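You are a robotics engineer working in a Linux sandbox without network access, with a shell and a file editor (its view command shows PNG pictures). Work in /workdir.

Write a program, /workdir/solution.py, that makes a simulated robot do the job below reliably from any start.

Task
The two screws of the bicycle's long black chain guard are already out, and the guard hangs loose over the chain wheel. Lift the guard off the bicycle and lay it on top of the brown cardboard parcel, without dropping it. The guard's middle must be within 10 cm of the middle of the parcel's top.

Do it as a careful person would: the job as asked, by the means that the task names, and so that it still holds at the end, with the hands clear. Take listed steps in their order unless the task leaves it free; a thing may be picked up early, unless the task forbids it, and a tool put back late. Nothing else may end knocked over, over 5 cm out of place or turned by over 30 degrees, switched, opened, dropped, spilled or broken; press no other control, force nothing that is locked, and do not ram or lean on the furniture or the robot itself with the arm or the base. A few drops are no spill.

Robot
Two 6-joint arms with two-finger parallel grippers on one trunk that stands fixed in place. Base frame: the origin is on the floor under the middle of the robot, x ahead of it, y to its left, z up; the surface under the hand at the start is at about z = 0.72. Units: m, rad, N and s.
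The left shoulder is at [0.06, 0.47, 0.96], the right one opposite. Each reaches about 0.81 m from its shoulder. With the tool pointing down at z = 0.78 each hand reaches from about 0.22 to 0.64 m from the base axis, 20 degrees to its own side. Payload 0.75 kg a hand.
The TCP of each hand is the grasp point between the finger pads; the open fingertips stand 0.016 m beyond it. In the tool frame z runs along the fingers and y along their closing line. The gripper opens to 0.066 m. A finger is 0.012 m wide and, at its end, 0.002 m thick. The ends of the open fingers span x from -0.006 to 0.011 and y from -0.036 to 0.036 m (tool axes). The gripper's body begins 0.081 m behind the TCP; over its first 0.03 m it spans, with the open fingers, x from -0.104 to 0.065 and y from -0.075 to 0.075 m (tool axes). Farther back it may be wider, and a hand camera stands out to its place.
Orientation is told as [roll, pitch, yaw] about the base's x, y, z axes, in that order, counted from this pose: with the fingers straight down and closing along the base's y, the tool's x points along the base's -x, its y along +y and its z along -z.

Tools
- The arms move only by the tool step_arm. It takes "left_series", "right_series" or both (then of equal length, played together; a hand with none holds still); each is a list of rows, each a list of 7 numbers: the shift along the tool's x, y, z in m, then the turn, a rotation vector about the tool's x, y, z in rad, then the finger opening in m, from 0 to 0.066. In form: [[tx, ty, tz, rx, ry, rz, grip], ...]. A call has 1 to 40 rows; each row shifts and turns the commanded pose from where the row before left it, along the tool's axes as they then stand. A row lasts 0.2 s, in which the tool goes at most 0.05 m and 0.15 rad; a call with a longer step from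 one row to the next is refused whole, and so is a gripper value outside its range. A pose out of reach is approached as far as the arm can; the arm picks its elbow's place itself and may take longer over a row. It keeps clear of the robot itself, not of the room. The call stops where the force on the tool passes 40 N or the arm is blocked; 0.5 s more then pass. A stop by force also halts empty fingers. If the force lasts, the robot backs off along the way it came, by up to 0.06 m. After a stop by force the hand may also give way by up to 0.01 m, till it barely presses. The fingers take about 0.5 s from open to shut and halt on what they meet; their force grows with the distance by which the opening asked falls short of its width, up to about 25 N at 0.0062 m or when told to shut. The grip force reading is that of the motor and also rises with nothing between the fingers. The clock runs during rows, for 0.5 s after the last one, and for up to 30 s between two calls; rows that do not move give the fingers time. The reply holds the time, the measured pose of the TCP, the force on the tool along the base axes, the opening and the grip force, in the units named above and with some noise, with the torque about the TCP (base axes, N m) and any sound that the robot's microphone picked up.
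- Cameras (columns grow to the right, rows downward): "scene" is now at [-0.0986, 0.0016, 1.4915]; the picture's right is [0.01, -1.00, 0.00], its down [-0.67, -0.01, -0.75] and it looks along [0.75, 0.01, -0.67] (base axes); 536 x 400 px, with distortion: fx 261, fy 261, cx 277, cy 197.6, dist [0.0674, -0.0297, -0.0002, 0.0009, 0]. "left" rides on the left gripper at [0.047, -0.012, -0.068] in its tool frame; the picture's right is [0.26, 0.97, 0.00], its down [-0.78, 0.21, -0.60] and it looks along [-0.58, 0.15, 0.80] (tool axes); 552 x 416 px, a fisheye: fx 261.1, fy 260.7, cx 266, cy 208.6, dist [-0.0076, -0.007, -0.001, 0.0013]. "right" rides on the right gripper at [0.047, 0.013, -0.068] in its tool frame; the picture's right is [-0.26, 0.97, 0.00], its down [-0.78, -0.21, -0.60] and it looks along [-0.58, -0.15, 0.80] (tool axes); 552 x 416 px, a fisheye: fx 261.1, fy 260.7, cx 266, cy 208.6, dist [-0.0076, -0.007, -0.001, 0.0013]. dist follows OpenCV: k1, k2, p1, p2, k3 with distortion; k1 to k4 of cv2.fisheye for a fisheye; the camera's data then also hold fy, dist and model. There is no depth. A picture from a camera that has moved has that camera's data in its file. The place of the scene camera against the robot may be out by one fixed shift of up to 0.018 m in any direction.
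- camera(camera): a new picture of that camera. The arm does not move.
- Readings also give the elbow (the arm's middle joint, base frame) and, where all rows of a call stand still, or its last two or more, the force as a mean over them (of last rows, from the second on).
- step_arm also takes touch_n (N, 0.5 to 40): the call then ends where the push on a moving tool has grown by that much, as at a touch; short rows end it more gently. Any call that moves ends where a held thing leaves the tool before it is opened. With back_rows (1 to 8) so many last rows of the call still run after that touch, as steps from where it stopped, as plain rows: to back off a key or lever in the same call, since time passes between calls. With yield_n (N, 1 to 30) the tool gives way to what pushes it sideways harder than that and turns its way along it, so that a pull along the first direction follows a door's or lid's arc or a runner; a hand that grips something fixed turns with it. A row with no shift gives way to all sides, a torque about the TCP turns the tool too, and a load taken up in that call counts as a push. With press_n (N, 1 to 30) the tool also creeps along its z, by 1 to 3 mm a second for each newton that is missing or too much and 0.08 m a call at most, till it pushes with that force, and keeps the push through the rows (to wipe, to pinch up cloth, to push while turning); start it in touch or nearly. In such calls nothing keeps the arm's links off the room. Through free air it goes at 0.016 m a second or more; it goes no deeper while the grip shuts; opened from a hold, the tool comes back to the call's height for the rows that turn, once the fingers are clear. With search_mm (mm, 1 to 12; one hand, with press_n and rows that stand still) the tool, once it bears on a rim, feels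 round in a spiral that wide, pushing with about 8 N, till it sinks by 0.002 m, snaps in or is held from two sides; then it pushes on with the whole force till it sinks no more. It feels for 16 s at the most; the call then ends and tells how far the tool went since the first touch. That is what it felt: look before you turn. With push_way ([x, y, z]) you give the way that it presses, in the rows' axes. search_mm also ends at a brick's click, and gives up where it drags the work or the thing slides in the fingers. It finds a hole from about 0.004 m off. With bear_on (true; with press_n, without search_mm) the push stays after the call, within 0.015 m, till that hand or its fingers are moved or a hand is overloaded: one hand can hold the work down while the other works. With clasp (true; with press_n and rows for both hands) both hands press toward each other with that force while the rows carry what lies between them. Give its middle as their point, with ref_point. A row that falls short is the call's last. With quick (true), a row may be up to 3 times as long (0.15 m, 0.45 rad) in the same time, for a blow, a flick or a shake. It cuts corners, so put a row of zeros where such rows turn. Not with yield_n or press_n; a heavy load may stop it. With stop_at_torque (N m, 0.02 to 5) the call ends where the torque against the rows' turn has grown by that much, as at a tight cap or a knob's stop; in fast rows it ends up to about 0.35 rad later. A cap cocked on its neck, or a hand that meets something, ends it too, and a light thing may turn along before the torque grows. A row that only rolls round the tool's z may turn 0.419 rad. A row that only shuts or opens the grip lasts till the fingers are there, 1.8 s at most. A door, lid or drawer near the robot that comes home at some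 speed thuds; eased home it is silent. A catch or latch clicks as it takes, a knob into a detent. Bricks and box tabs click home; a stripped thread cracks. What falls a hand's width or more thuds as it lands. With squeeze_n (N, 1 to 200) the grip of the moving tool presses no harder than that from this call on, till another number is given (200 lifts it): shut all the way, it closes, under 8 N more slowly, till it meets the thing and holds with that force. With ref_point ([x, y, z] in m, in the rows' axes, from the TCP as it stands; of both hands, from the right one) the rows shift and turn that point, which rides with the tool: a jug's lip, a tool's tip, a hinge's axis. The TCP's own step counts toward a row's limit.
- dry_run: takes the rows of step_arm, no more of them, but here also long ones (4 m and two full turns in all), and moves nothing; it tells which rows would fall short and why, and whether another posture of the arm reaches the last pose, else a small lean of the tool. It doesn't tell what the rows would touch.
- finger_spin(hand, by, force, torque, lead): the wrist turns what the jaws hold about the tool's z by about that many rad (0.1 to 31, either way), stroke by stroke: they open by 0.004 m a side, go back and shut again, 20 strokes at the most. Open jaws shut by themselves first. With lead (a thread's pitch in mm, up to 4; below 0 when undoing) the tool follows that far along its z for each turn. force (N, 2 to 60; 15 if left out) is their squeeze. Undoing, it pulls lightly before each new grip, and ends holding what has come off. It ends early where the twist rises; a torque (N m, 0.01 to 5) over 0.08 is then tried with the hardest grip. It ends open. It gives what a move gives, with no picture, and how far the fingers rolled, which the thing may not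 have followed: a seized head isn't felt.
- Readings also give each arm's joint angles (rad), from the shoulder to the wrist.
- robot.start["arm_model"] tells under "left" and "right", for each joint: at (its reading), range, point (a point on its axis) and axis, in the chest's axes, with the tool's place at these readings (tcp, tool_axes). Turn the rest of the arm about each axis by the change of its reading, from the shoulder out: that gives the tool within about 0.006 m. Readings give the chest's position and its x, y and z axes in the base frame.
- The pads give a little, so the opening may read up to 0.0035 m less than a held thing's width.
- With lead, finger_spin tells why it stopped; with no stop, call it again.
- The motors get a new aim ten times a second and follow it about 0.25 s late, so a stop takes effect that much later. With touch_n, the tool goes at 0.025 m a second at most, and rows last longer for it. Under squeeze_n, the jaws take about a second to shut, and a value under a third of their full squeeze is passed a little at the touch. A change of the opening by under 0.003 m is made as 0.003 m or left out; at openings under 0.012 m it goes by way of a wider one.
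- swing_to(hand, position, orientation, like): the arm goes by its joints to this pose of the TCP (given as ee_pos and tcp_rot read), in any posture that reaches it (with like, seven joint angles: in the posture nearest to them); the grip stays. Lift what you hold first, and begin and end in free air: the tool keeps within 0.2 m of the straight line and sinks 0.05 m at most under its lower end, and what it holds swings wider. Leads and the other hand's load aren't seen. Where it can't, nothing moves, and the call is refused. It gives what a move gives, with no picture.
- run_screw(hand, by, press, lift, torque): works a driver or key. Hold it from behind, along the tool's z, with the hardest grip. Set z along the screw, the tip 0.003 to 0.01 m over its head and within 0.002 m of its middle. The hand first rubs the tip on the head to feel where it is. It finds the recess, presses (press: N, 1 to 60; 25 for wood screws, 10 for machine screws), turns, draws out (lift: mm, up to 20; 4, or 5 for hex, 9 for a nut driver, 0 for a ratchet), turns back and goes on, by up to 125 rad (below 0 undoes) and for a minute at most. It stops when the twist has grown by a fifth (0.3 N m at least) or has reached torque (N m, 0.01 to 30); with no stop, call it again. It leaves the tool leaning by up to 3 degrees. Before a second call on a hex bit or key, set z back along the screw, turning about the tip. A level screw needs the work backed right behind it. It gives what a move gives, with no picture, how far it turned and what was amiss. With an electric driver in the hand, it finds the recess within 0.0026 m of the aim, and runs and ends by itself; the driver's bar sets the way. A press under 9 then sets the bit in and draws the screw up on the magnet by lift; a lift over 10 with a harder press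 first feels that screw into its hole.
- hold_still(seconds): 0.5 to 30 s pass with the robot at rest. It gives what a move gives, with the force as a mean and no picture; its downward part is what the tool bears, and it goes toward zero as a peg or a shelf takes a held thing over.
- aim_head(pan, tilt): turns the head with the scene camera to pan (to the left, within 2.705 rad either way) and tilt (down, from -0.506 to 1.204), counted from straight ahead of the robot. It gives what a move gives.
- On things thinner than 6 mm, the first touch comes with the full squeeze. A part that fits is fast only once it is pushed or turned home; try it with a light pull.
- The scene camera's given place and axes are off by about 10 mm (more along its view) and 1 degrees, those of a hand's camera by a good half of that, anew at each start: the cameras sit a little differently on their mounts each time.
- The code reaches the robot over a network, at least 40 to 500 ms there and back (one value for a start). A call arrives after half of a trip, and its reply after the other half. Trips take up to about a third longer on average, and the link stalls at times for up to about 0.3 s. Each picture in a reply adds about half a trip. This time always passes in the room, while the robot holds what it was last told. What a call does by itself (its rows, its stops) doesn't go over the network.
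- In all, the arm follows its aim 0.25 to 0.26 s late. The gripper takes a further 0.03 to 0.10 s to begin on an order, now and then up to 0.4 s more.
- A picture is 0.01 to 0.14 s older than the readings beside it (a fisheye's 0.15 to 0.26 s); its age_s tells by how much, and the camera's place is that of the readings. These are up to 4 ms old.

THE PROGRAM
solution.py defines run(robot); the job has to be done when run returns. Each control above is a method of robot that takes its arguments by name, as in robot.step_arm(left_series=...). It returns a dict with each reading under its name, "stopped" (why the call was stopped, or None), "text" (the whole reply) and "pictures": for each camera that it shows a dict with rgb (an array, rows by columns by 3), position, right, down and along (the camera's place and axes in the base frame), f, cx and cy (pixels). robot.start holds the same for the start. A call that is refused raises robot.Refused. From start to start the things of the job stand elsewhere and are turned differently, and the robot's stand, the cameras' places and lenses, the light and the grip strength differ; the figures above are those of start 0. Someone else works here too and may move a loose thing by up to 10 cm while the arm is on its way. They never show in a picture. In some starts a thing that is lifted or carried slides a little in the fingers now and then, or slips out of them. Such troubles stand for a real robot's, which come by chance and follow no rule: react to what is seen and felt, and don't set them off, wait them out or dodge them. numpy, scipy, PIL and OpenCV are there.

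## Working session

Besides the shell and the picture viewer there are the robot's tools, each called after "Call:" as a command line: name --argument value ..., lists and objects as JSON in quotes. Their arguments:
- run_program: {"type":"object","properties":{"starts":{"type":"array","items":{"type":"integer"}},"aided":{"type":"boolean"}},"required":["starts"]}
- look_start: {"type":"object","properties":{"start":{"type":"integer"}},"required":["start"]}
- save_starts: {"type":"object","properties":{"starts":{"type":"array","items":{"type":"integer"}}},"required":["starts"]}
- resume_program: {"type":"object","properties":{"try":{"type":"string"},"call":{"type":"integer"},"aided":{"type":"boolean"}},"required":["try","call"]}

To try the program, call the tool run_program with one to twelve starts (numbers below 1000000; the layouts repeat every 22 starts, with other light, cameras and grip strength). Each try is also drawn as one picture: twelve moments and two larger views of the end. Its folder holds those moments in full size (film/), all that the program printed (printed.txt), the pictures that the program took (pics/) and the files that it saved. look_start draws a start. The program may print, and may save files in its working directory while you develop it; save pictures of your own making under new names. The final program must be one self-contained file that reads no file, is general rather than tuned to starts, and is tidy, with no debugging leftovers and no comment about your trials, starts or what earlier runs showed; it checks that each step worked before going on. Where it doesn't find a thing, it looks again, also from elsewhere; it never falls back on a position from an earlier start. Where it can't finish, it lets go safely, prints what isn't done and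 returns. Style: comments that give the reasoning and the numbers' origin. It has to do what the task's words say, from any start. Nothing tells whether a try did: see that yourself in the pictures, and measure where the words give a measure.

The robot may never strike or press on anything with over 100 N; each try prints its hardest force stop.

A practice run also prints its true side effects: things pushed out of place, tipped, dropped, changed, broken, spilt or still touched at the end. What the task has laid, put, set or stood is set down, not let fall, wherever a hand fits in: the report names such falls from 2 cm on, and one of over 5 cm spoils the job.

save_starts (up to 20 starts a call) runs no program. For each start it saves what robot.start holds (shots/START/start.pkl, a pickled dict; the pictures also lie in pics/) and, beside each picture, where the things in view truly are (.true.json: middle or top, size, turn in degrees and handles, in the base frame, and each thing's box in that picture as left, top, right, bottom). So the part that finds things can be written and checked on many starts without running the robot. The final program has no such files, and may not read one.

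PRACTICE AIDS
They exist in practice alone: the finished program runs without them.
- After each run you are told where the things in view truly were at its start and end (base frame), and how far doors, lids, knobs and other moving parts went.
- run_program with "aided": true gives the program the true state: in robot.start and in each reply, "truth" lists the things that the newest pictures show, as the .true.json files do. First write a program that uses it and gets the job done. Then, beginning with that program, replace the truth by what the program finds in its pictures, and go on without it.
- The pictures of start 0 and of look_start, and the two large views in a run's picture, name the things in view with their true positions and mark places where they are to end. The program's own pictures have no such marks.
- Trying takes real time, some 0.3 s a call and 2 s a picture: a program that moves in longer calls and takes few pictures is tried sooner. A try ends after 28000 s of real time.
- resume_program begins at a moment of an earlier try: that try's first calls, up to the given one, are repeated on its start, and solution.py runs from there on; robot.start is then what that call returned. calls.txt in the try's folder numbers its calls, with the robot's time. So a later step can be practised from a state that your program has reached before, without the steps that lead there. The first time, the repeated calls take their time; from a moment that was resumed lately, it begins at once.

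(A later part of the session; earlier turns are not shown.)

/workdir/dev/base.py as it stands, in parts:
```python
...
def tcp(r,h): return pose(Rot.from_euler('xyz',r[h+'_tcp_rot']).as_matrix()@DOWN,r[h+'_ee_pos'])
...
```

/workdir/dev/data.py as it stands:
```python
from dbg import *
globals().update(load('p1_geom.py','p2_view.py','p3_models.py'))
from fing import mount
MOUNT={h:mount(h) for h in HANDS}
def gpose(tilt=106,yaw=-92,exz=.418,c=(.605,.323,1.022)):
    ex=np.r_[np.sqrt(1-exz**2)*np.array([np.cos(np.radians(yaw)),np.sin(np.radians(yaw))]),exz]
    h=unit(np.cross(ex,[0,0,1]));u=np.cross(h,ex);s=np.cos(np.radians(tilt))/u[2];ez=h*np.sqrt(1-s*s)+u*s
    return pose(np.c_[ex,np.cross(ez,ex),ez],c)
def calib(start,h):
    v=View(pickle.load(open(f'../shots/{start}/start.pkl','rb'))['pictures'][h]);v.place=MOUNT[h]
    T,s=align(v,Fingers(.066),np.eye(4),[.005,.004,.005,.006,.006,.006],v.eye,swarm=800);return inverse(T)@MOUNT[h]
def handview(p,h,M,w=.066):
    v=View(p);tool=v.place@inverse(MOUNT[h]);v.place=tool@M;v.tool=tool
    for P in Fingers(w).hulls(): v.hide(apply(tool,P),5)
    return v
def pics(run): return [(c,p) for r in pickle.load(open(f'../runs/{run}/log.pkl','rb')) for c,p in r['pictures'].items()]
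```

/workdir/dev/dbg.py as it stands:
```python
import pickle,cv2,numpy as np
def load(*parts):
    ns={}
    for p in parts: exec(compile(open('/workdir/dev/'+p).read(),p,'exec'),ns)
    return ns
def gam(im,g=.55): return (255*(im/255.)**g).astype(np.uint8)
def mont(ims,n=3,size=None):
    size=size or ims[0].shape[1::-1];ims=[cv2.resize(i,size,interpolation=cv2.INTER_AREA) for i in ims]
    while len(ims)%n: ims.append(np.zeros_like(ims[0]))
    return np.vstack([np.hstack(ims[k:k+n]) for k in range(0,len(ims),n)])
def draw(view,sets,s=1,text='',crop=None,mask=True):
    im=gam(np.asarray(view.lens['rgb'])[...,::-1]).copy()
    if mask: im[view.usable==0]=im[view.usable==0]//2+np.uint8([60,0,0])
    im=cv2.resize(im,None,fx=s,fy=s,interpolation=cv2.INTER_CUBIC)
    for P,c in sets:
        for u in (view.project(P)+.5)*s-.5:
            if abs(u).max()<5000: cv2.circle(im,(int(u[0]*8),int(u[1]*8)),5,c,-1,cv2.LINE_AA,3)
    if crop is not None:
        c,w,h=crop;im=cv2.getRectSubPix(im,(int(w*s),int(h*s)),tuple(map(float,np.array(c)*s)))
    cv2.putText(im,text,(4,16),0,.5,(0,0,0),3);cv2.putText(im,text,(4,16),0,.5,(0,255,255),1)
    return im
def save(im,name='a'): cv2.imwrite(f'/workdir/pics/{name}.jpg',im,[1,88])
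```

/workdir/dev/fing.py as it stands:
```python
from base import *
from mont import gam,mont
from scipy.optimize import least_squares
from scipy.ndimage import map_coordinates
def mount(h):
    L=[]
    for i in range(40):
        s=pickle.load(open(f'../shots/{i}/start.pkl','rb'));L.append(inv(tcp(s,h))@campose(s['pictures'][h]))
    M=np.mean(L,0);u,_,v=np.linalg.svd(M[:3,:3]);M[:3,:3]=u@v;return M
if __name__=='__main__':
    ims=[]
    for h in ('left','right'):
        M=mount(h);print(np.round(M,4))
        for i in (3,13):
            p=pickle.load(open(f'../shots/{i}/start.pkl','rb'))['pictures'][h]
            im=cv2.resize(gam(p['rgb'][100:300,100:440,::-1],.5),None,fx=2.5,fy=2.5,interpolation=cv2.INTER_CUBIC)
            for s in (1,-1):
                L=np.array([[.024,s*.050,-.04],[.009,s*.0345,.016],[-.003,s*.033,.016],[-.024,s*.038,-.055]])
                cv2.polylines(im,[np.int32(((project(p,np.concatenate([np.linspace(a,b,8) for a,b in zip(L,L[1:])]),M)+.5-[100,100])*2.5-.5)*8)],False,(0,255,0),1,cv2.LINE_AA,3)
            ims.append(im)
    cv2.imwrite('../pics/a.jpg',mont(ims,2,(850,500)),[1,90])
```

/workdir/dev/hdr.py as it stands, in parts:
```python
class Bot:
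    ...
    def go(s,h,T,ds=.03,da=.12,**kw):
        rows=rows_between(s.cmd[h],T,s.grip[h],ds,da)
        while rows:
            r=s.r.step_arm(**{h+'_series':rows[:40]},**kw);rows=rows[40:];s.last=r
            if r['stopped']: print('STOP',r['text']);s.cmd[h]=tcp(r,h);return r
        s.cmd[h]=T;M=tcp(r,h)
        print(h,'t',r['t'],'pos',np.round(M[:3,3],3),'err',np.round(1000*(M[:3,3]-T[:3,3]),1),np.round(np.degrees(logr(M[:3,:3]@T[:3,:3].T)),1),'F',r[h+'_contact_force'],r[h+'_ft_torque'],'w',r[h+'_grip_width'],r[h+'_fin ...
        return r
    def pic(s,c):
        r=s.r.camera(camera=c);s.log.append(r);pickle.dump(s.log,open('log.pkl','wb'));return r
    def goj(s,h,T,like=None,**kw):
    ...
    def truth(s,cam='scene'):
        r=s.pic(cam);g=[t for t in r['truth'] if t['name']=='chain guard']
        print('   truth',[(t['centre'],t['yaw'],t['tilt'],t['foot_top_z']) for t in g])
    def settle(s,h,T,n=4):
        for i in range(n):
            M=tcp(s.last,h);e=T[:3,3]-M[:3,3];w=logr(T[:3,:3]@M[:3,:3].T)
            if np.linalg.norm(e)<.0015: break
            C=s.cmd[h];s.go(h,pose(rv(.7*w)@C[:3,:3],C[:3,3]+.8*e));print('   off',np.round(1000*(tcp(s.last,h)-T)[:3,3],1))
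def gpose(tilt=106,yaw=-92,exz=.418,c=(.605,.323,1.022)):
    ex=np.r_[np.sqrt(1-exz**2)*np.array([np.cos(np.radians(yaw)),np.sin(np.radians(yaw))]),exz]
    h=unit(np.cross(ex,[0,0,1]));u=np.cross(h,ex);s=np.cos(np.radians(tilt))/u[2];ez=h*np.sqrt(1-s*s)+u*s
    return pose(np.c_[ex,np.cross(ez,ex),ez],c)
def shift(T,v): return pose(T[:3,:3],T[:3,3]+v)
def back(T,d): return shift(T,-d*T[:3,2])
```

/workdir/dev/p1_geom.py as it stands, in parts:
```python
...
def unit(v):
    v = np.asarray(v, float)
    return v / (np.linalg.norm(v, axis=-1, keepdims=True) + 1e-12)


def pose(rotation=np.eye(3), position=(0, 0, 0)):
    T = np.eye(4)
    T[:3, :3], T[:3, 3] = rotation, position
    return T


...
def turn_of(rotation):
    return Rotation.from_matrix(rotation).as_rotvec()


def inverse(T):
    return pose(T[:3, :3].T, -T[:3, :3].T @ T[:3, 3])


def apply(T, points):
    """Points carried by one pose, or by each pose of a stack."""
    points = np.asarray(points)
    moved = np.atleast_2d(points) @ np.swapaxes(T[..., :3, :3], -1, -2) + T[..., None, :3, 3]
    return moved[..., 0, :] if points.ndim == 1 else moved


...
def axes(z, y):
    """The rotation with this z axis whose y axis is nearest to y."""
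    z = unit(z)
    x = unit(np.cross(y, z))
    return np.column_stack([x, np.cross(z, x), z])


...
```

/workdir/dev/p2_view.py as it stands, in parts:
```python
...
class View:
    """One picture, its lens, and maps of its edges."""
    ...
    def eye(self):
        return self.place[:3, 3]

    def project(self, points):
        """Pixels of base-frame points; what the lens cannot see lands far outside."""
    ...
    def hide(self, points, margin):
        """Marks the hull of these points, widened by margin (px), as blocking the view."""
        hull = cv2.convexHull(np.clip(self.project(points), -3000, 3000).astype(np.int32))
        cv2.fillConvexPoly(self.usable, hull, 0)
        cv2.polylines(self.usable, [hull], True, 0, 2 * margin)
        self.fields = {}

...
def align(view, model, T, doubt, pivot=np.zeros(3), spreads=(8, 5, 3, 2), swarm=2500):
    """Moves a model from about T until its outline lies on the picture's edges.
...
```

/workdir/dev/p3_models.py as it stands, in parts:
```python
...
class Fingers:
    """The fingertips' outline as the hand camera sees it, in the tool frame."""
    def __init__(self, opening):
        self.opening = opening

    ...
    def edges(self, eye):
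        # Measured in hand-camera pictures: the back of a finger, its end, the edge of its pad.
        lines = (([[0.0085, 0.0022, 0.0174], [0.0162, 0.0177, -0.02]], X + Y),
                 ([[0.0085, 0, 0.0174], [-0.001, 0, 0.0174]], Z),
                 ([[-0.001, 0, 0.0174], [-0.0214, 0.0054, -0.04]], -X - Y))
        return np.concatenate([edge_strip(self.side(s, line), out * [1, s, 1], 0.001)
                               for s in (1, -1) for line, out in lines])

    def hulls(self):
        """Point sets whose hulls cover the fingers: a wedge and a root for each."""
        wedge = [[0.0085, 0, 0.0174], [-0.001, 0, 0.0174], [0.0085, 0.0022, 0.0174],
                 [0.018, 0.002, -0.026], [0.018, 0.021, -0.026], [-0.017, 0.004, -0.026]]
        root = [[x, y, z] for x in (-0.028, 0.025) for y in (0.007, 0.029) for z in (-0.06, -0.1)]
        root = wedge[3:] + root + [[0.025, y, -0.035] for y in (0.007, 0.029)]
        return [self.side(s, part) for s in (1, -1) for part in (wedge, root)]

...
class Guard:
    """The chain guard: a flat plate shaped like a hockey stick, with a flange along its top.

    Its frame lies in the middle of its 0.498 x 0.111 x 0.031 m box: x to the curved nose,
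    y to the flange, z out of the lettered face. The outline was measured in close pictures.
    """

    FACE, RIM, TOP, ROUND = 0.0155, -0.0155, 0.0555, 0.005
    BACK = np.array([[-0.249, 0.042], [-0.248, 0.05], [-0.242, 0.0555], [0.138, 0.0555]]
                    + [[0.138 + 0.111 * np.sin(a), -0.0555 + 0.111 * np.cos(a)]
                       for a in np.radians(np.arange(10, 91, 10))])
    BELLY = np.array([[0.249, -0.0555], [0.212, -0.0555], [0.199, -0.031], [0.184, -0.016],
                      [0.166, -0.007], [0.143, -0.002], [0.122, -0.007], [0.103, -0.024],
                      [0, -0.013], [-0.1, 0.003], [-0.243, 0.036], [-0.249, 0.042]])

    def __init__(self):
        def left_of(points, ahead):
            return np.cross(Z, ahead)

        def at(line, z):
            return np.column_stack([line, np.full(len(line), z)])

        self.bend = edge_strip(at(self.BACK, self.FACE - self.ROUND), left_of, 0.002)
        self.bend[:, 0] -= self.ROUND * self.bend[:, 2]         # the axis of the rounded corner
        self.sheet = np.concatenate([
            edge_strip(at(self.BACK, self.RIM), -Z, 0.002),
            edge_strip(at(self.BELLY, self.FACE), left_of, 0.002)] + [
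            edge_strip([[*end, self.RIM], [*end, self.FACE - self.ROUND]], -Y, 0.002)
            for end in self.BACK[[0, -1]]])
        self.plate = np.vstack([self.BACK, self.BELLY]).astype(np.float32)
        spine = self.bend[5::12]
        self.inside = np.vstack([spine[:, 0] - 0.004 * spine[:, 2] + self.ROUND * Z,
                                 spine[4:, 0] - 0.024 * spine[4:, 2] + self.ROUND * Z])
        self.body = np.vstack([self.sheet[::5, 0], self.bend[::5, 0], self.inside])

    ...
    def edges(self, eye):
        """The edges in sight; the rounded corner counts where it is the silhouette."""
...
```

View /workdir/pics/a.jpg

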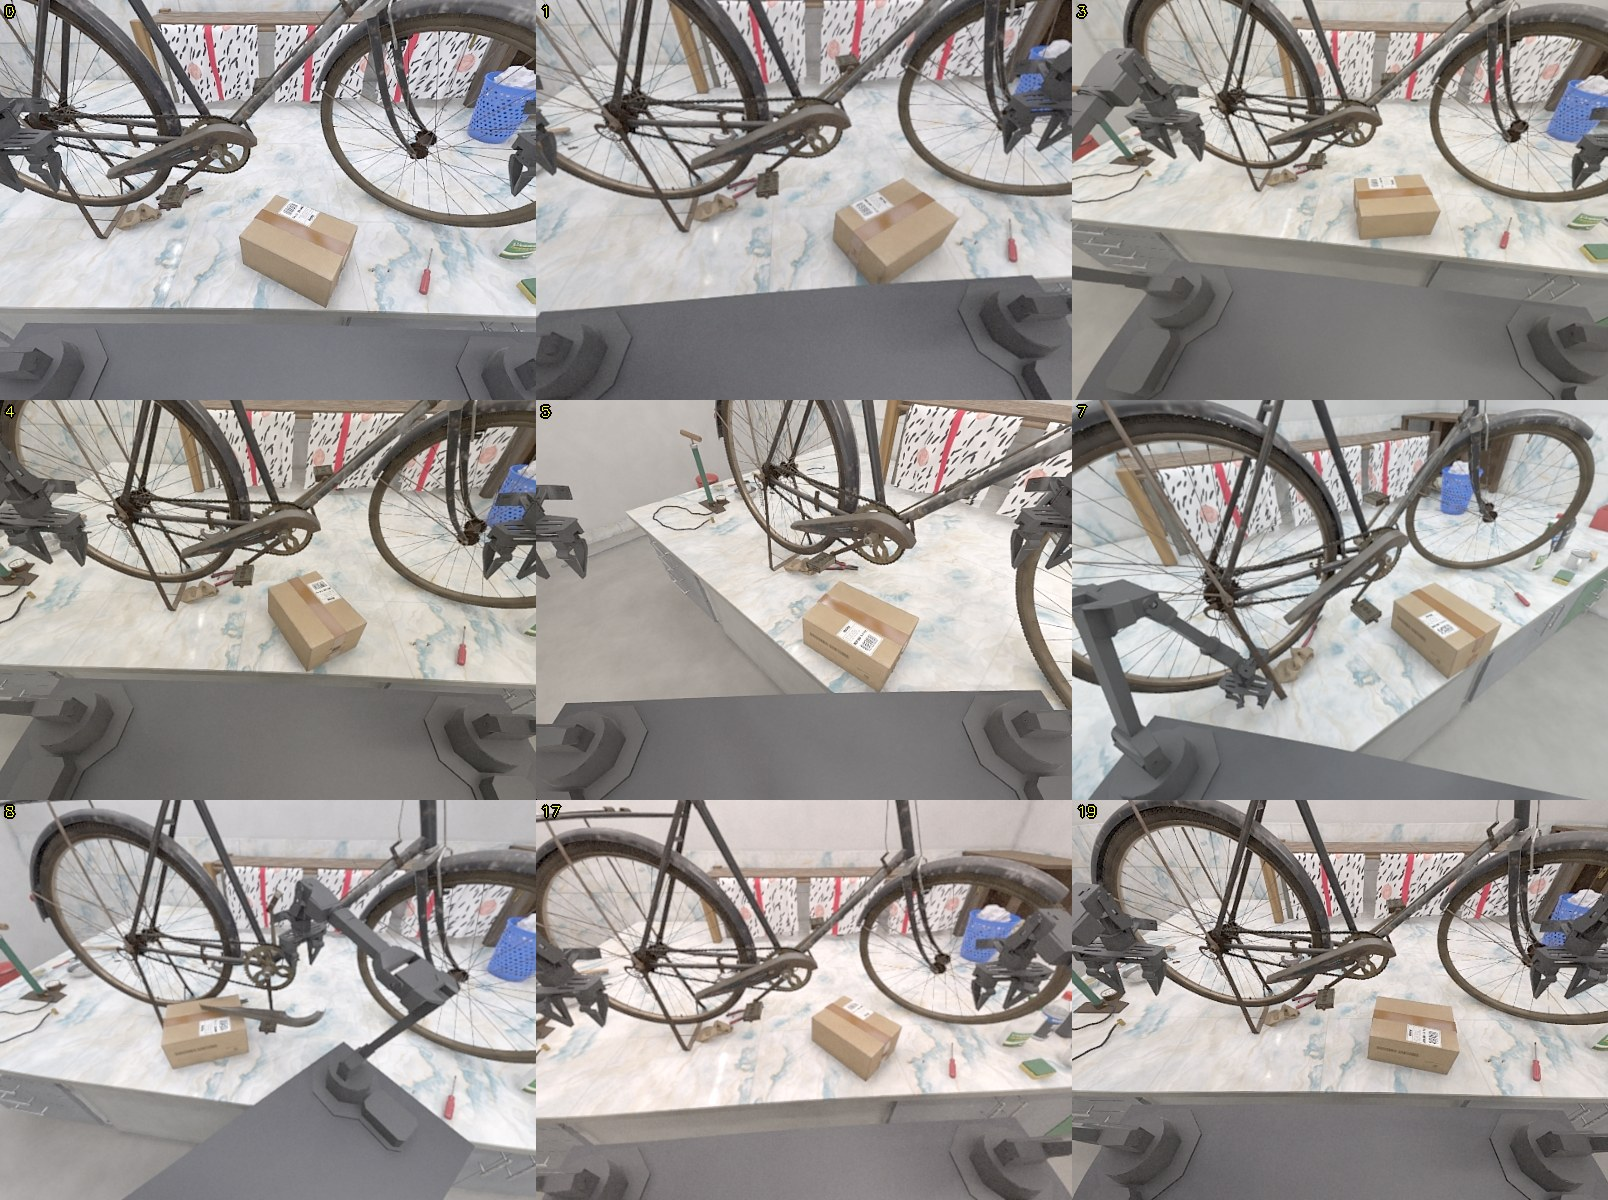

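```bash
cd /workdir/dev; python3 - <<'EOF'
s=open('p3_models.py').read()
a=s.index('    FACE, RIM, TOP, ROUND');b=s.index('    def __init__(self):\n        def left_of')
s=s[:a]+'''    FACE, RIM, TOP, ROUND = 0.0155, -0.0145, 0.0555, 0.005
    BACK = np.array([[-0.249, 0.044], [-0.248, 0.05], [-0.2424, 0.0555], [0.138, 0.0555]]
                    + [[0.138 + 0.111 * np.sin(a), -0.0555 + 0.111 * np.cos(a)]
                       for a in np.radians(np.arange(10, 91, 10))])
    BELLY = np.array([[0.249, -0.0555], [0.2166, -0.0555], [0.2056, -0.035], [0.19, -0.018],
                      [0.166, -0.0016], [0.145, 0.005], [0.124, 0.006], [0.108, -0.003],
                      [0.094, -0.0204], [0, -0.01], [-0.1, 0.0053], [-0.18, 0.023],
                      [-0.243, 0.0373], [-0.249, 0.044]])

'''+s[b:]
open('p3_models.py','w').write(s)
EOF
cat > e8.py <<'EOF'
MOUNT={'left':np.array([[.2556,-.7758,-.5769,.0476],[.9668,.2053,.1523,-.0127],[0,-.5967,.8025,-.0675],[0,0,0,1]]),
'right':np.array([[-.2562,-.7758,-.5767,.0476],[.9666,-.2054,-.153,.0128],[0,-.5967,.8025,-.0678],[0,0,0,1]])}
for h in MOUNT: MOUNT[h][:3,:3]=Rotation.from_matrix(MOUNT[h][:3,:3]).as_matrix()
def calib(p,h):
    v=View(p);v.place=MOUNT[h]
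    T,s=align(v,Fingers(.066),np.eye(4),[.005,.004,.005,.006,.006,.006],v.eye,swarm=800);return inverse(T)@MOUNT[h]
def handview(p,h,M,w=.066):
    v=View(p);tool=v.place@inverse(MOUNT[h]);v.place=tool@M;v.tool=tool
    for P in Fingers(w).hulls(): v.hide(apply(tool,P),5)
    return v
def graspA(x,th,ph,depth=.02,off=0):
    th,ph=np.radians([th,ph]);R=axes([np.sin(ph)*np.cos(th),-np.cos(ph)*np.cos(th),-np.sin(th)],[0,np.sin(th),-np.cos(th)])
    rim=np.array([x,.0555,-.0145])
    return pose(R,rim+R@[0,-off,depth-.017])
def run(robot):
    b=Bot(robot);h='left';M=calib(robot.start['pictures'][h],h);g=Guard()
    t=[t for t in robot.start['truth'] if t['name']=='chain guard'][0]
    G=gpose(yaw=t['yaw'],c=t['centre']);G0=G.copy()
    def look(G,d):
        robot.hold_still(seconds=.5)
        p=b.pic(h)['pictures'][h];v=handview(p,h,M,b.last[h+'_grip_width'])
        N,s=align(v,g,G,d,pivot=np.array([.03,.04,0]))
        D=inverse(G)@N;print('  fit',round(s,2),np.round(1000*(apply(D,[.03,.055,0])-[.03,.055,0]),1),np.round(np.degrees(turn_of(D[:3,:3])),1),'inhand',np.round(1000*apply(inverse(v.tool)@N,[.03,.0555,-.0145]),1),np.round((inverse(v.tool)@N)[:3,:3],2).tolist())
        fits.append((M,b.last[h+'_grip_width'],N));pickle.dump(fits,open('fits.pkl','wb'));return N
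    fits=[]
    b.grip[h]=.056;A=graspA(.03,15,15,.02,.022)
    b.goj(h,back(G@A,.13));G=look(G,[.012]*3+[.04]*3)
    b.go(h,back(G@A,.05));b.settle(h,back(G@A,.05));G=look(G,[.006]*3+[.03]*3)
    D=b.cmd[h]@inverse(tcp(b.last,h))
    b.go(h,D@back(G@A,.025));b.settle(h,back(G@A,.025));G=look(G,[.004]*3+[.02]*3)
    D=b.cmd[h]@inverse(tcp(b.last,h))
    b.go(h,D@G@A,ds=.008);G=look(G,[.004]*3+[.02]*3);b.truth()
    b.grip[h]=0;b.go(h,b.cmd[h]);G=look(G,[.005]*3+[.15,.05,.05]);b.truth()
    for d in (G0[:3,1]*.02,G0[:3,1]*.02,G0[:3,1]*.01+[-.02,0,0],[-.04,0,.01],[-.06,0,0]):
        H=inverse(tcp(b.last,h))@G
        b.go(h,shift(b.cmd[h],d),ds=.008);G=look(tcp(b.last,h)@H,[.005]*3+[.1,.05,.1]);b.truth()
EOF
cat p1_geom.py p2_view.py p3_models.py > /tmp/a.py; cat base.py hdr.py /tmp/a.py e8.py > ../solution.py
```

```text
(no output)
```

Call:
run_program --starts '[0]' --aided true

```text
start 0: the program ran to its end; ended at 42 s after 42 calls; force stops 1, the hardest at 40 N; side effects: chain guard is still touched; picture: runs/011_start0/film.png
truly, at the start (base frame, m): chain guard middle [0.605, 0.323, 1.022], turned -92.0 degrees; parcel middle [0.441, -0.056, 0.795], turned 61.0 degrees; rear guard bracket middle [0.599, 0.437, 1.11], turned to 0.0 degrees (shut 0.0, open 0.0); right pedal middle [0.512, 0.332, 0.942], turned to 0.0 degrees (shut 0.0, open 360.0); front wheel middle [0.622, -0.421, 1.063], turned to -0.6 degrees (shut 0.0, open 360.0); rear sprocket middle [0.615, 0.697, 1.112], turned to -2.3 degrees (shut 0.0, open 360.0); rear brake stirrup middle [0.659, 0.342, 1.053], slid to -0.0 (shut 0.0, open 0.004); rear wheel middle [0.662, 0.697, 1.112], turned to 0.0 degrees (shut 0.0, open 360.0); flat screwdriver middle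 [0.406, -0.474, 0.731], turned -30.0 degrees
truly, at the end (base frame, m): chain guard middle [0.517, 0.318, 1.021], turned -99.0 degrees; parcel middle [0.441, -0.056, 0.795], turned 61.0 degrees; right pedal middle [0.512, 0.279, 0.901], turned to 0.0 degrees (shut 0.0, open 360.0); rear brake stirrup middle [0.659, 0.342, 1.053], slid to -0.0 (shut 0.0, open 0.004); pedal crank middle [0.649, 0.197, 1.058], turned to -22.6 degrees (shut 0.0, open 360.0); front wheel middle [0.622, -0.421, 1.062], turned to -0.6 degrees (shut 0.0, open 360.0); long brake rod middle [0.639, 0.015, 1.269], slid to -0.0 (shut -0.001, open 0.005); rear sprocket middle [0.615, 0.697, 1.113], turned to -54.3 degrees (shut 0.0, open 360.0); bicycle middle [0.662, 0.424, 1.34], turned -90.0 degrees; left pedal middle [0.811, 0.115, 1.216], turned to 0.0 degrees (shut 0.0, open 360.0); rear wheel middle [0.662, 0.697, 1.112], turned to 0.0 degrees (shut 0.0, open 360.0); stand catch middle [0.58, 0.731, 1.092], turned to -0.0 degrees (shut 0.0, open 90.0); flat screwdriver middle [0.406, -0.474, 0.731], turned -30.0 degrees; brown rag middle [0.624, 0.564, 0.735], its own corners [[0.673, 0.585, 0.721], [0.655, 0.665, 0.72], [0.601, 0.58, 0.721], [0.684, 0.513, 0.722]], 25% lying open; pliers handle middle [0.737, 0.436, 0.729], turned to -0.0 degrees (shut -13.0, open 22.0)
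truly, parts that move: rear guard bracket turns from 0 (shut) to 0 (open) degrees: 0 at the start, 0 to 0 on the way, -0 at the end; right pedal turns from 0 (shut) to 360 (open) degrees: 0 at the start, 0 to 0 on the way, 0 at the end; front wheel turns from 0 (shut) to 360 (open) degrees: -0.6 at the start, -0.6 to -0.6 on the way, -0.6 at the end; rear sprocket turns from 0 (shut) to 360 (open) degrees: -2.3 at the start, -54.3 to -2.3 on the way, -54.3 at the end; rear brake stirrup slides from 0 (shut) to 4 (open) mm: -0 at the start, -0 to -0 on the way, -0 at the end; rear wheel turns from 0 (shut) to 360 (open) degrees: 0 at the start, 0 to 0 on the way, 0 at the end; pedal crank turns from 0 (shut) to 360 (open) degrees: -1 at the start, -22.6 to -1 on the way, -22.6 at the end; long brake rod slides from -1 (shut) to 5 (open) mm: -0 at the start, -0 to -0 on the way, -0 at the end
 0.2] inhand [ 3.9 17.9 -4. ] [[-0.96, -0.27, -0.02], [-0.01, 0.11, -0.99], [0.27, -0.96, -0.11]]
   truth [([0.605, 0.324, 1.021], -93.0, 108, [0.865, 1.177])]
left t 28.6 pos [0.582 0.309 1.074] err [  0.1 -15.6 -24.7] [-0.4  2.7 -1.4] F [6.6, -10.2, -5.7] [-0.09, 0.06, -0.01] w 0.0348 20.0 q [ 0.11  0.2   1.52  0.78  0.81 -1.82] []
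  fit 0.66 [-0.6 -3.9  2.7] [14.9 -0.4 -0.3] inhand [ 4.4 15.1 -4.1] [[-0.96, -0.27, 0.06], [-0.02, -0.15, -0.99], [0.27, -0.95, 0.14]]
   truth [([0.607, 0.325, 1.021], -94.0, 112, [0.866, 1.176])]
STOP t: 31.8
left_ee_pos: [0.5747, 0.3164, 1.0719]
left_tcp_rot: [0.701, -0.601, -1.796]
left_contact_force: [-23.8, 6.2, -2.9]
left_ft_torque: [-0.04, -0.17, 0.08]
left_grip_width: 0.0306
left_finger_force: 20.7
left_joint angles: [0.099, 0.185, 0.0, 1.541, 0.761, 0.827, -1.831]
left_elbow: [0.173, 0.4589, 1.2439]
right_ee_pos: [0.2999, -0.47, 1.1584]
right_tcp_rot: [0.0, 0.009, 0.002]
right_contact_force: [0.3, 0.3, 0.8]
right_ft_torque: [0.0, -0.02, 0.04]
right_grip_width: 0.066
right_finger_force: 0.0
right_joint angles: [0.0, -0.337, 0.0, 1.585, 0.0, 1.902, -0.002]
right_elbow: [0.017, -0.4701, 1.263]
left joints allow a turn about the tool's z of: [1.222, -4.887]
chest position: [-0.0001, 0.0001, 0.9598]
chest axes: [[1.0, 0.0001, 0.0001], [-0.0001, 1.0, -0.0002], [-0.0001, 0.0002, 1.0]]
head pan, tilt: [0.016, 0.73]
stops so far: 1, the hardest at 40 N
stopped in row 4 (left hand): the force on the tool passed its limit at 40 N (the readings are from after the stop); the commanded pose is now the measured one
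  fit 0.84 [-1.4  0.1  0.5] [-7.6 -1.1  5. ] inhand [ 6.3 14.9 -2.8] [[-0.98, -0.19, 0.04], [-0.04, -0.01, -1.0], [0.19, -0.98, 0.01]]
   truth [([0.609, 0.33, 1.021], -97.0, 122, [0.864, 1.178])]
left t 35.7 pos [0.541 0.312 1.067] err [  6.1  -4.3 -14.6] [-0.2  1.7  0.2] F [20.9, -0.5, -0.2] [0.13, 0.38, -0.33] w 0.029 22.4 q [ 0.12  0.09  1.67  0.76  0.81 -1.82] []
  fit 0.88 [-1.5 -5.1 -1.7] [1.5 2.5 5.8] inhand [ 9.2 16.9  1.2] [[-1.0, -0.09, 0.01], [-0.0, -0.04, -1.0], [0.09, -1.0, 0.04]]
   truth [([0.578, 0.32, 1.016], -99.0, 123, [0.838, 1.194])]
left t 40.0 pos [0.48  0.31  1.071] err [  5.6  -6.1 -10.9] [-0.2  1.2  0. ] F [18.8, -1.4, -0.3] [0.16, 0.35, -0.35] w 0.029 22.5 q [ 0.14 -0.11  1.9   0.78  0.76 -1.83] []
  fit 0.82 [-0.4  3.9  0.8] [-3.4 -0.5  1.1] inhand [ 9.6 16.1 -0.6] [[-1.0, -0.07, 0.01], [-0.01, 0.02, -1.0], [0.07, -1.0, -0.03]]
   truth [([0.517, 0.318, 1.021], -99.0, 124, [0.844, 1.198])]
```

```bash
cd /workdir; grep -v '^\(left_\|right_\|chest\|head\|left joints\|stops so\)' runs/011_start0/printed.txt | cut -c1-220; cat > dev/vf.py <<'EOF'
from data import *
import sys
run=sys.argv[1];fits=pickle.load(open(f'../runs/{run}/fits.pkl','rb'));g=Guard()
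P=[(c,p) for c,p in pics(run) if c!='scene'];ims=[]
for (c,p),(M,w,N) in zip(P,fits):
    v=handview(p,c,M,w);ims.append(draw(v,[(apply(N,g.edges(apply(inverse(N),v.eye))[::2,0]),(0,255,0))],mask=False))
save(mont(ims[:12],3))
EOF
cd dev; python3 vf.py 011_start0
```

```text
left J t 4.8 pos [0.514 0.389 1.154] err [-4.3 -0.7 -2.1] [ 0.3  0.8 -0.5] F [-14.5, -1.1, -7.3] [0.15, 0.4, -0.28] w 0.0561 0.1 q [-0.1  -0.01  1.5   0.75  1.17 -1.78] [-0.1  -0.    1.5   0.76  1.16 -1.79]
  fit 0.69 [  0.6 -26.5  -4. ] [ 5.7 -0.5 -1. ] inhand [  5.5  23.9 152.5] [[-0.96, -0.26, -0.03], [-0.01, 0.16, -0.99], [0.26, -0.95, -0.16]]
left t 8.4 pos [0.568 0.331 1.088] err [-0.2  1.   6.6] [ 0.2 -0.3 -0.1] F [3.4, 0.5, 6.4] [0.11, 0.24, -0.24] w 0.0561 0.1 q [ 0.07  0.12  1.61  0.8   0.78 -1.88] []
left t 9.2 pos [0.568 0.33  1.083] err [0.4 0.2 6.5] [ 0.2 -0.5 -0.1] F [1.6, 0.3, 6.5] [-0.09, 0.33, -0.31] w 0.0561 0.1 q [ 0.08  0.12  1.61  0.81  0.77 -1.89] []
   off [ 0.5 -0.7  1.2]
  fit 0.69 [ 1.3  9.  -3.1] [-0.4 -1.   0.7] inhand [-2.8 26.7 39.5] [[-0.97, -0.23, -0.05], [-0.01, 0.27, -0.96], [0.23, -0.93, -0.27]]
left t 12.0 pos [0.578 0.321 1.067] err [-3.2  1.4 -2.2] [ 0.5  0.4 -0. ] F [-15.8, 3.2, -2.5] [0.1, 0.32, -0.32] w 0.0561 0.2 q [ 0.09  0.18  1.58  0.83  0.76 -1.91] []
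left t 12.8 pos [0.583 0.318 1.075] err [-1.6 -0.4 -1.5] [ 0.5  0.5 -0.1] F [-17.6, 1.9, -6.0] [-0.06, -0.03, 0.02] w 0.0561 0.0 q [ 0.09  0.19  1.55  0.82  0.77 -1.89] []
   off [ 0.9 -1.6 -1. ]
left t 13.5 pos [0.584 0.318 1.076] err [-0.2 -1.6 -0.9] [ 0.5  0.1 -0.5] F [2.4, -0.4, 4.9] [0.11, 0.33, -0.36] w 0.0561 0.1 q [ 0.09  0.19  1.55  0.83  0.77 -1.91] []
   off [ 1.6 -1.5  0.3]
left t 14.3 pos [0.584 0.319 1.076] err [ 1.4 -2.2 -0.9] [ 0.4 -0.1 -0.6] F [7.8, -0.9, 5.5] [0.01, 0.03, 0.0] w 0.0561 0.1 q [ 0.09  0.19  1.55  0.83  0.77 -1.91] []
   off [ 2.  -0.9  0.1]
left t 15.1 pos [0.584 0.319 1.075] err [ 2.6 -2.4 -1.7] [ 0.2 -0.1 -0.6] F [9.5, -1.9, 6.1] [0.16, -0.24, 0.09] w 0.0561 0.1 q [ 0.09  0.19  1.56  0.84  0.77 -1.91] []
   off [ 1.6 -0.5 -0.8]
  fit 0.68 [0.3 1.8 0.3] [ 0.   0.3 -0.3] inhand [-1.  21.9 18.6] [[-0.97, -0.25, -0.07], [0.0, 0.27, -0.96], [0.26, -0.93, -0.26]]
left t 18.3 pos [0.589 0.307 1.075] err [-4.  -1.6 10.7] [-0.1 -1.  -0.7] F [-16.7, 2.3, 3.6] [0.12, 0.07, -0.36] w 0.0563 1.1 q [ 0.12  0.2   1.54  0.81  0.74 -1.88] []
  fit 0.63 [0.1 1.9 0.4] [-0.1  0.4 -0.4] inhand [ 7.4 19.8  6.3] [[-0.96, -0.25, -0.08], [0.01, 0.28, -0.96], [0.26, -0.93, -0.27]]
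   truth [([0.605, 0.323, 1.021], -92.0, 106, [0.865, 1.178])]
left t 21.8 pos [0.587 0.304 1.072] err [-5.8 -4.   7.9] [-0.2  0.  -0.7] F [-8.5, 3.5, 13.8] [0.43, 1.2, -0.67] w 0.0385 24.9 q [ 0.13  0.21  1.54  0.81  0.74 -1.86] []
  fit 0.66 [0.6 3.4 4.8] [ 6.3  0.6 -0.6] inhand [ 5.7 20.1 -1.2] [[-0.96, -0.27, -0.05], [0.01, 0.16, -0.99], [0.27, -0.95, -0.15]]
   truth [([0.606, 0.323, 1.021], -92.0, 106, [0.865, 1.178])]
left t 24.9 pos [0.584 0.305 1.072] err [ -2.8 -11.3  -9.5] [-0.5  1.2 -0.7] F [-3.5, -7.4, -5.7] [-0.14, 0.15, 0.02] w 0.0376 22.3 q [ 0.12  0.21  1.53  0.8   0.77 -1.84] []
  fit 0.76 [0.4 2.4 2.4] [ 2.6 -1.   0.2] inhand [ 3.9 17.9 -4. ] [[-0.96, -0.27, -0.02], [-0.01, 0.11, -0.99], [0.27, -0.96, -0.11]]
   truth [([0.605, 0.324, 1.021], -93.0, 108, [0.865, 1.177])]
left t 28.6 pos [0.582 0.309 1.074] err [  0.1 -15.6 -24.7] [-0.4  2.7 -1.4] F [6.6, -10.2, -5.7] [-0.09, 0.06, -0.01] w 0.0348 20.0 q [ 0.11  0.2   1.52  0.78  0.81 -1.82] []
  fit 0.66 [-0.6 -3.9  2.7] [14.9 -0.4 -0.3] inhand [ 4.4 15.1 -4.1] [[-0.96, -0.27, 0.06], [-0.02, -0.15, -0.99], [0.27, -0.95, 0.14]]
   truth [([0.607, 0.325, 1.021], -94.0, 112, [0.866, 1.176])]
STOP t: 31.8
stopped in row 4 (left hand): the force on the tool passed its limit at 40 N (the readings are from after the stop); the commanded pose is now the measured one
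  fit 0.84 [-1.4  0.1  0.5] [-7.6 -1.1  5. ] inhand [ 6.3 14.9 -2.8] [[-0.98, -0.19, 0.04], [-0.04, -0.01, -1.0], [0.19, -0.98, 0.01]]
   truth [([0.609, 0.33, 1.021], -97.0, 122, [0.864, 1.178])]
left t 35.7 pos [0.541 0.312 1.067] err [  6.1  -4.3 -14.6] [-0.2  1.7  0.2] F [20.9, -0.5, -0.2] [0.13, 0.38, -0.33] w 0.029 22.4 q [ 0.12  0.09  1.67  0.76  0.81 -1.82] []
  fit 0.88 [-1.5 -5.1 -1.7] [1.5 2.5 5.8] inhand [ 9.2 16.9  1.2] [[-1.0, -0.09, 0.01], [-0.0, -0.04, -1.0], [0.09, -1.0, 0.04]]
   truth [([0.578, 0.32, 1.016], -99.0, 123, [0.838, 1.194])]
left t 40.0 pos [0.48  0.31  1.071] err [  5.6  -6.1 -10.9] [-0.2  1.2  0. ] F [18.8, -1.4, -0.3] [0.16, 0.35, -0.35] w 0.029 22.5 q [ 0.14 -0.11  1.9   0.78  0.76 -1.83] []
  fit 0.82 [-0.4  3.9  0.8] [-3.4 -0.5  1.1] inhand [ 9.6 16.1 -0.6] [[-1.0, -0.07, 0.01], [-0.01, 0.02, -1.0], [0.07, -1.0, -0.03]]
   truth [([0.517, 0.318, 1.021], -99.0, 124, [0.844, 1.198])]
```

View /workdir/pics/a.jpg

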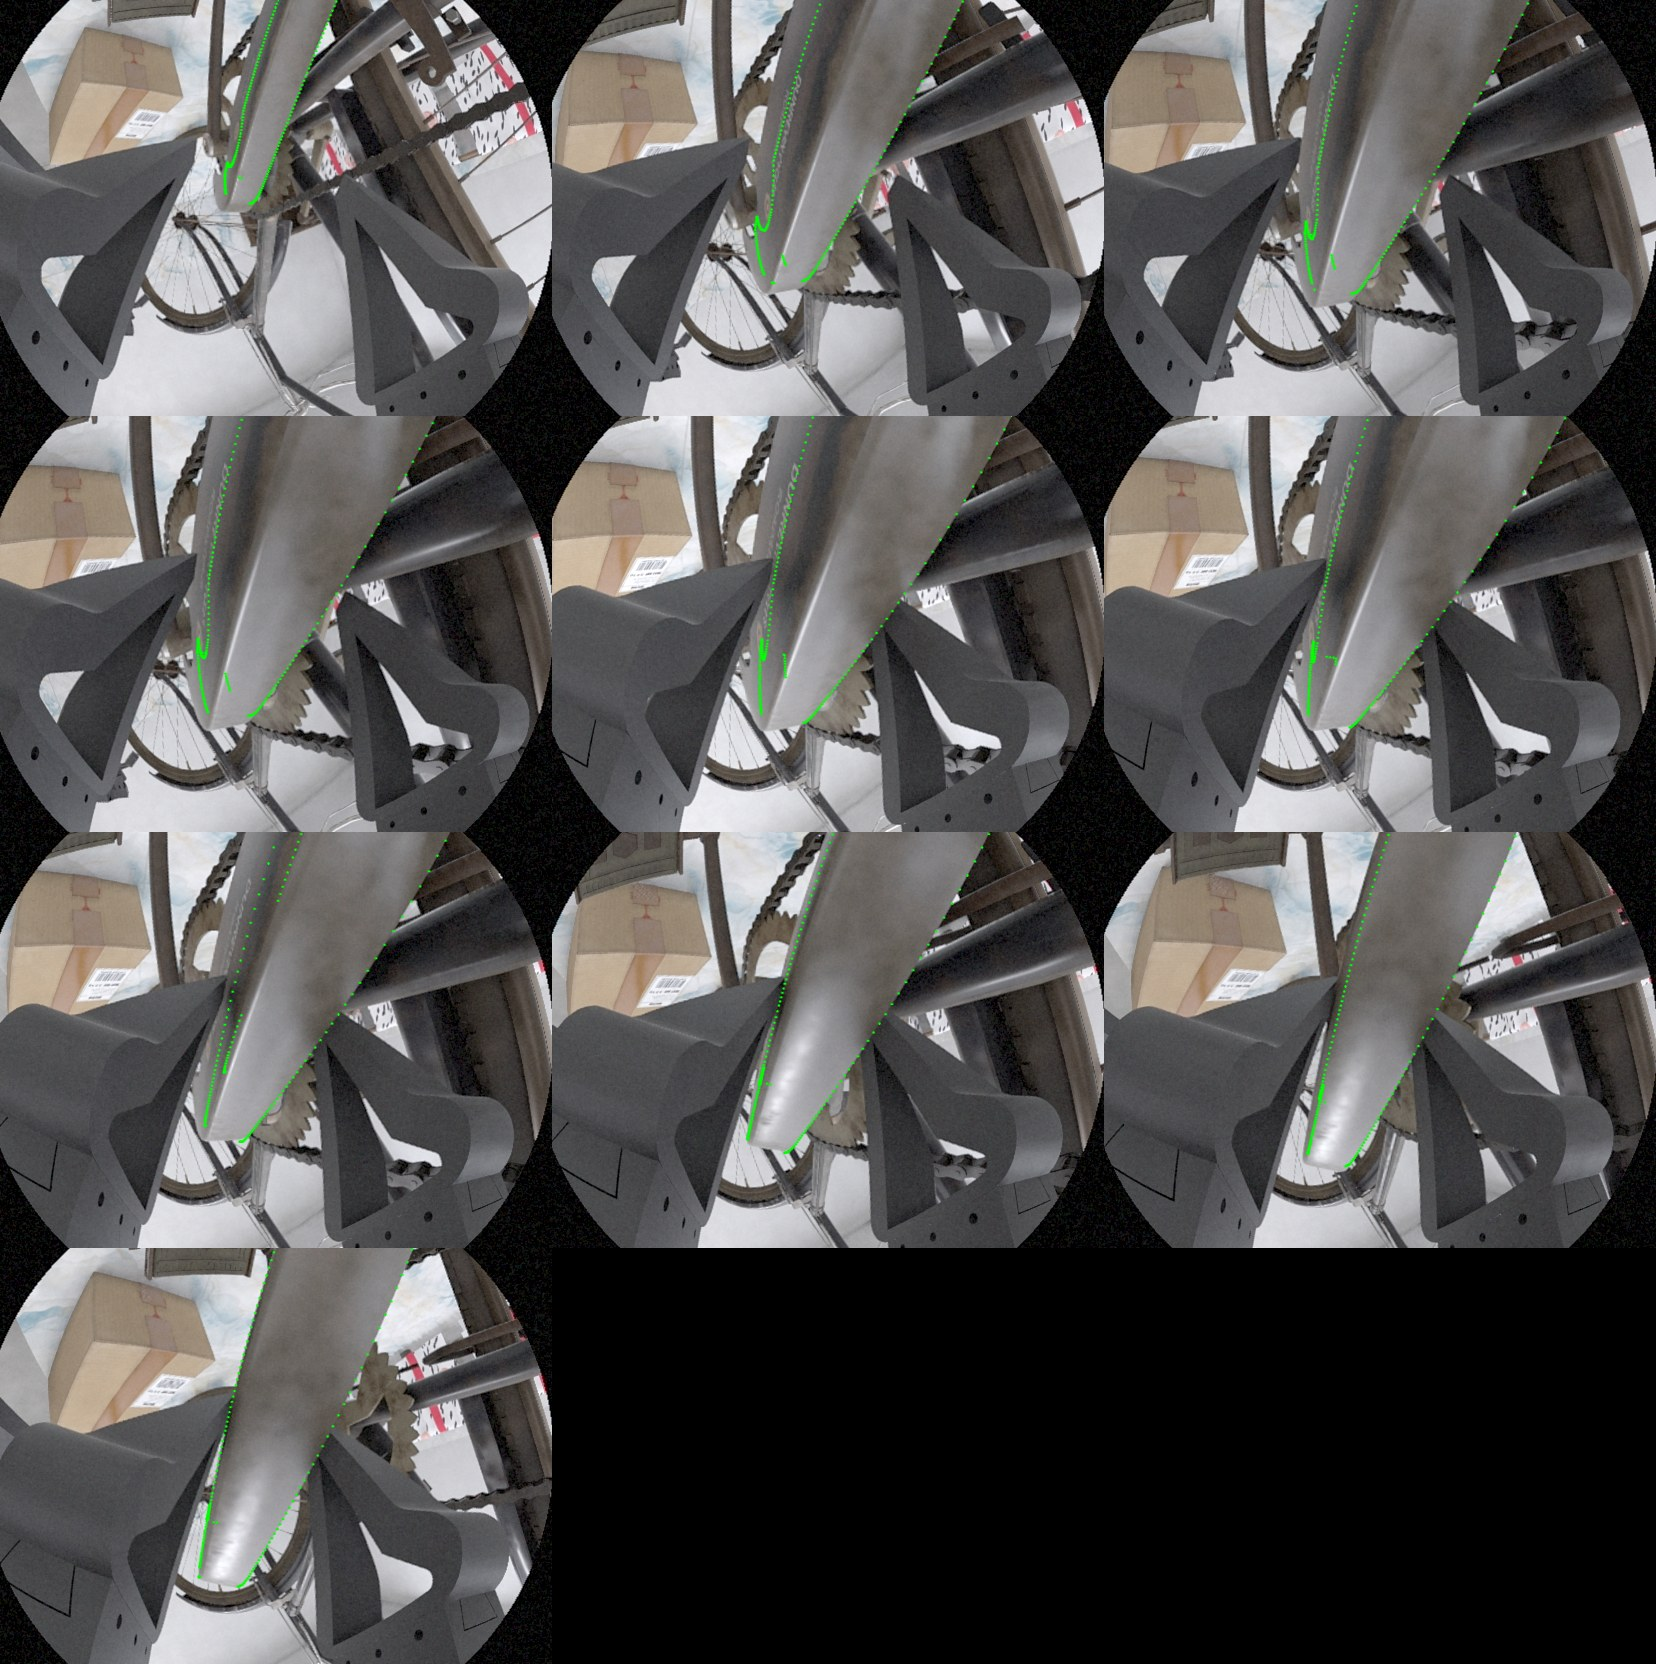

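```bash
cd /workdir/dev; cat > bk.py <<'EOF'
from data import *
import json,sys
def truth(s):
    T={t['name']:t for t in json.load(open(f'../shots/{s}/pics/000_scene.true.json'))['things']}
    return T
def bikepose(s):
    t=truth(s)
    if 'rear wheel' in t: w=t['rear wheel'];y=np.array(w['axis']);c=np.array(w['pivot'])
    else: w=t['rear sprocket'];y=np.array(w['axis']);c=np.array(w['pivot'])
    y=unit(y);x=np.cross(y,Z);return pose(np.c_[x,y,Z],c*[1,1,0]+.5*x)
def ring(c,axis,r,a0=0,a1=360,n=24):
    axis=unit(axis);u=unit(np.cross(axis,Z));v=np.cross(u,axis);a=np.radians(np.linspace(a0,a1,n+1))[:,None]
    return np.array(c)+r*(np.cos(a)*u+np.sin(a)*v)
def scene(s): return View(pickle.load(open(f'../shots/{s}/start.pkl','rb'))['pictures']['scene'])
if __name__=='__main__':
    ims=[]
    for s in (19,8,7,5):
        v=scene(s);B=bikepose(s);im=draw(v,[],s=1.6,mask=False)
        for x in np.arange(-.9,1.01,.1):
            P=v.project(apply(B,np.c_[np.full(20,x),np.zeros(20),np.linspace(.8,1.7,20)]))*1.6
            cv2.polylines(im,[np.int32(P)],False,(0,200,0) if abs(round(x*10))%5 else (0,0,255),1,cv2.LINE_AA)
        for z in np.arange(.8,1.71,.1):
            P=v.project(apply(B,np.c_[np.linspace(-.9,1,20),np.zeros(20),np.full(20,z)]))*1.6
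            cv2.polylines(im,[np.int32(P)],False,(0,200,0) if abs(round(z*10))%5 else (0,0,255),1,cv2.LINE_AA)
        ims.append(im)
    save(mont(ims,2))
EOF
python3 bk.py; python3 - <<'EOF'
import sys;sys.path.insert(0,'/workdir/dev')
from bk import *
seen={}
for s in range(40):
    B=bikepose(s)
    for n,t in truth(s).items():
        c=apply(inverse(B),np.array(t['centre']))
        seen.setdefault(n,[]).append(c)
for n,c in seen.items():
    c=np.array(c);print(n,len(c),np.round(np.median(c,0),3),np.round(c.std(0),3))
EOF
```

```text
Traceback (most recent call last):
  File "/workdir/dev/bk.py", line 18, in <module>
    v=scene(s);B=bikepose(s);im=draw(v,[],s=1.6,mask=False)
                 ~~~~~~~~^^^
  File "/workdir/dev/bk.py", line 9, in bikepose
    else: w=t['rear sprocket'];y=np.array(w['axis']);c=np.array(w['pivot'])
            ~^^^^^^^^^^^^^^^^^
KeyError: 'rear sprocket'
Traceback (most recent call last):
  File "<stdin>", line 5, in <module>
  File "/workdir/dev/bk.py", line 9, in bikepose
    else: w=t['rear sprocket'];y=np.array(w['axis']);c=np.array(w['pivot'])
            ~^^^^^^^^^^^^^^^^^
KeyError: 'rear sprocket'
```

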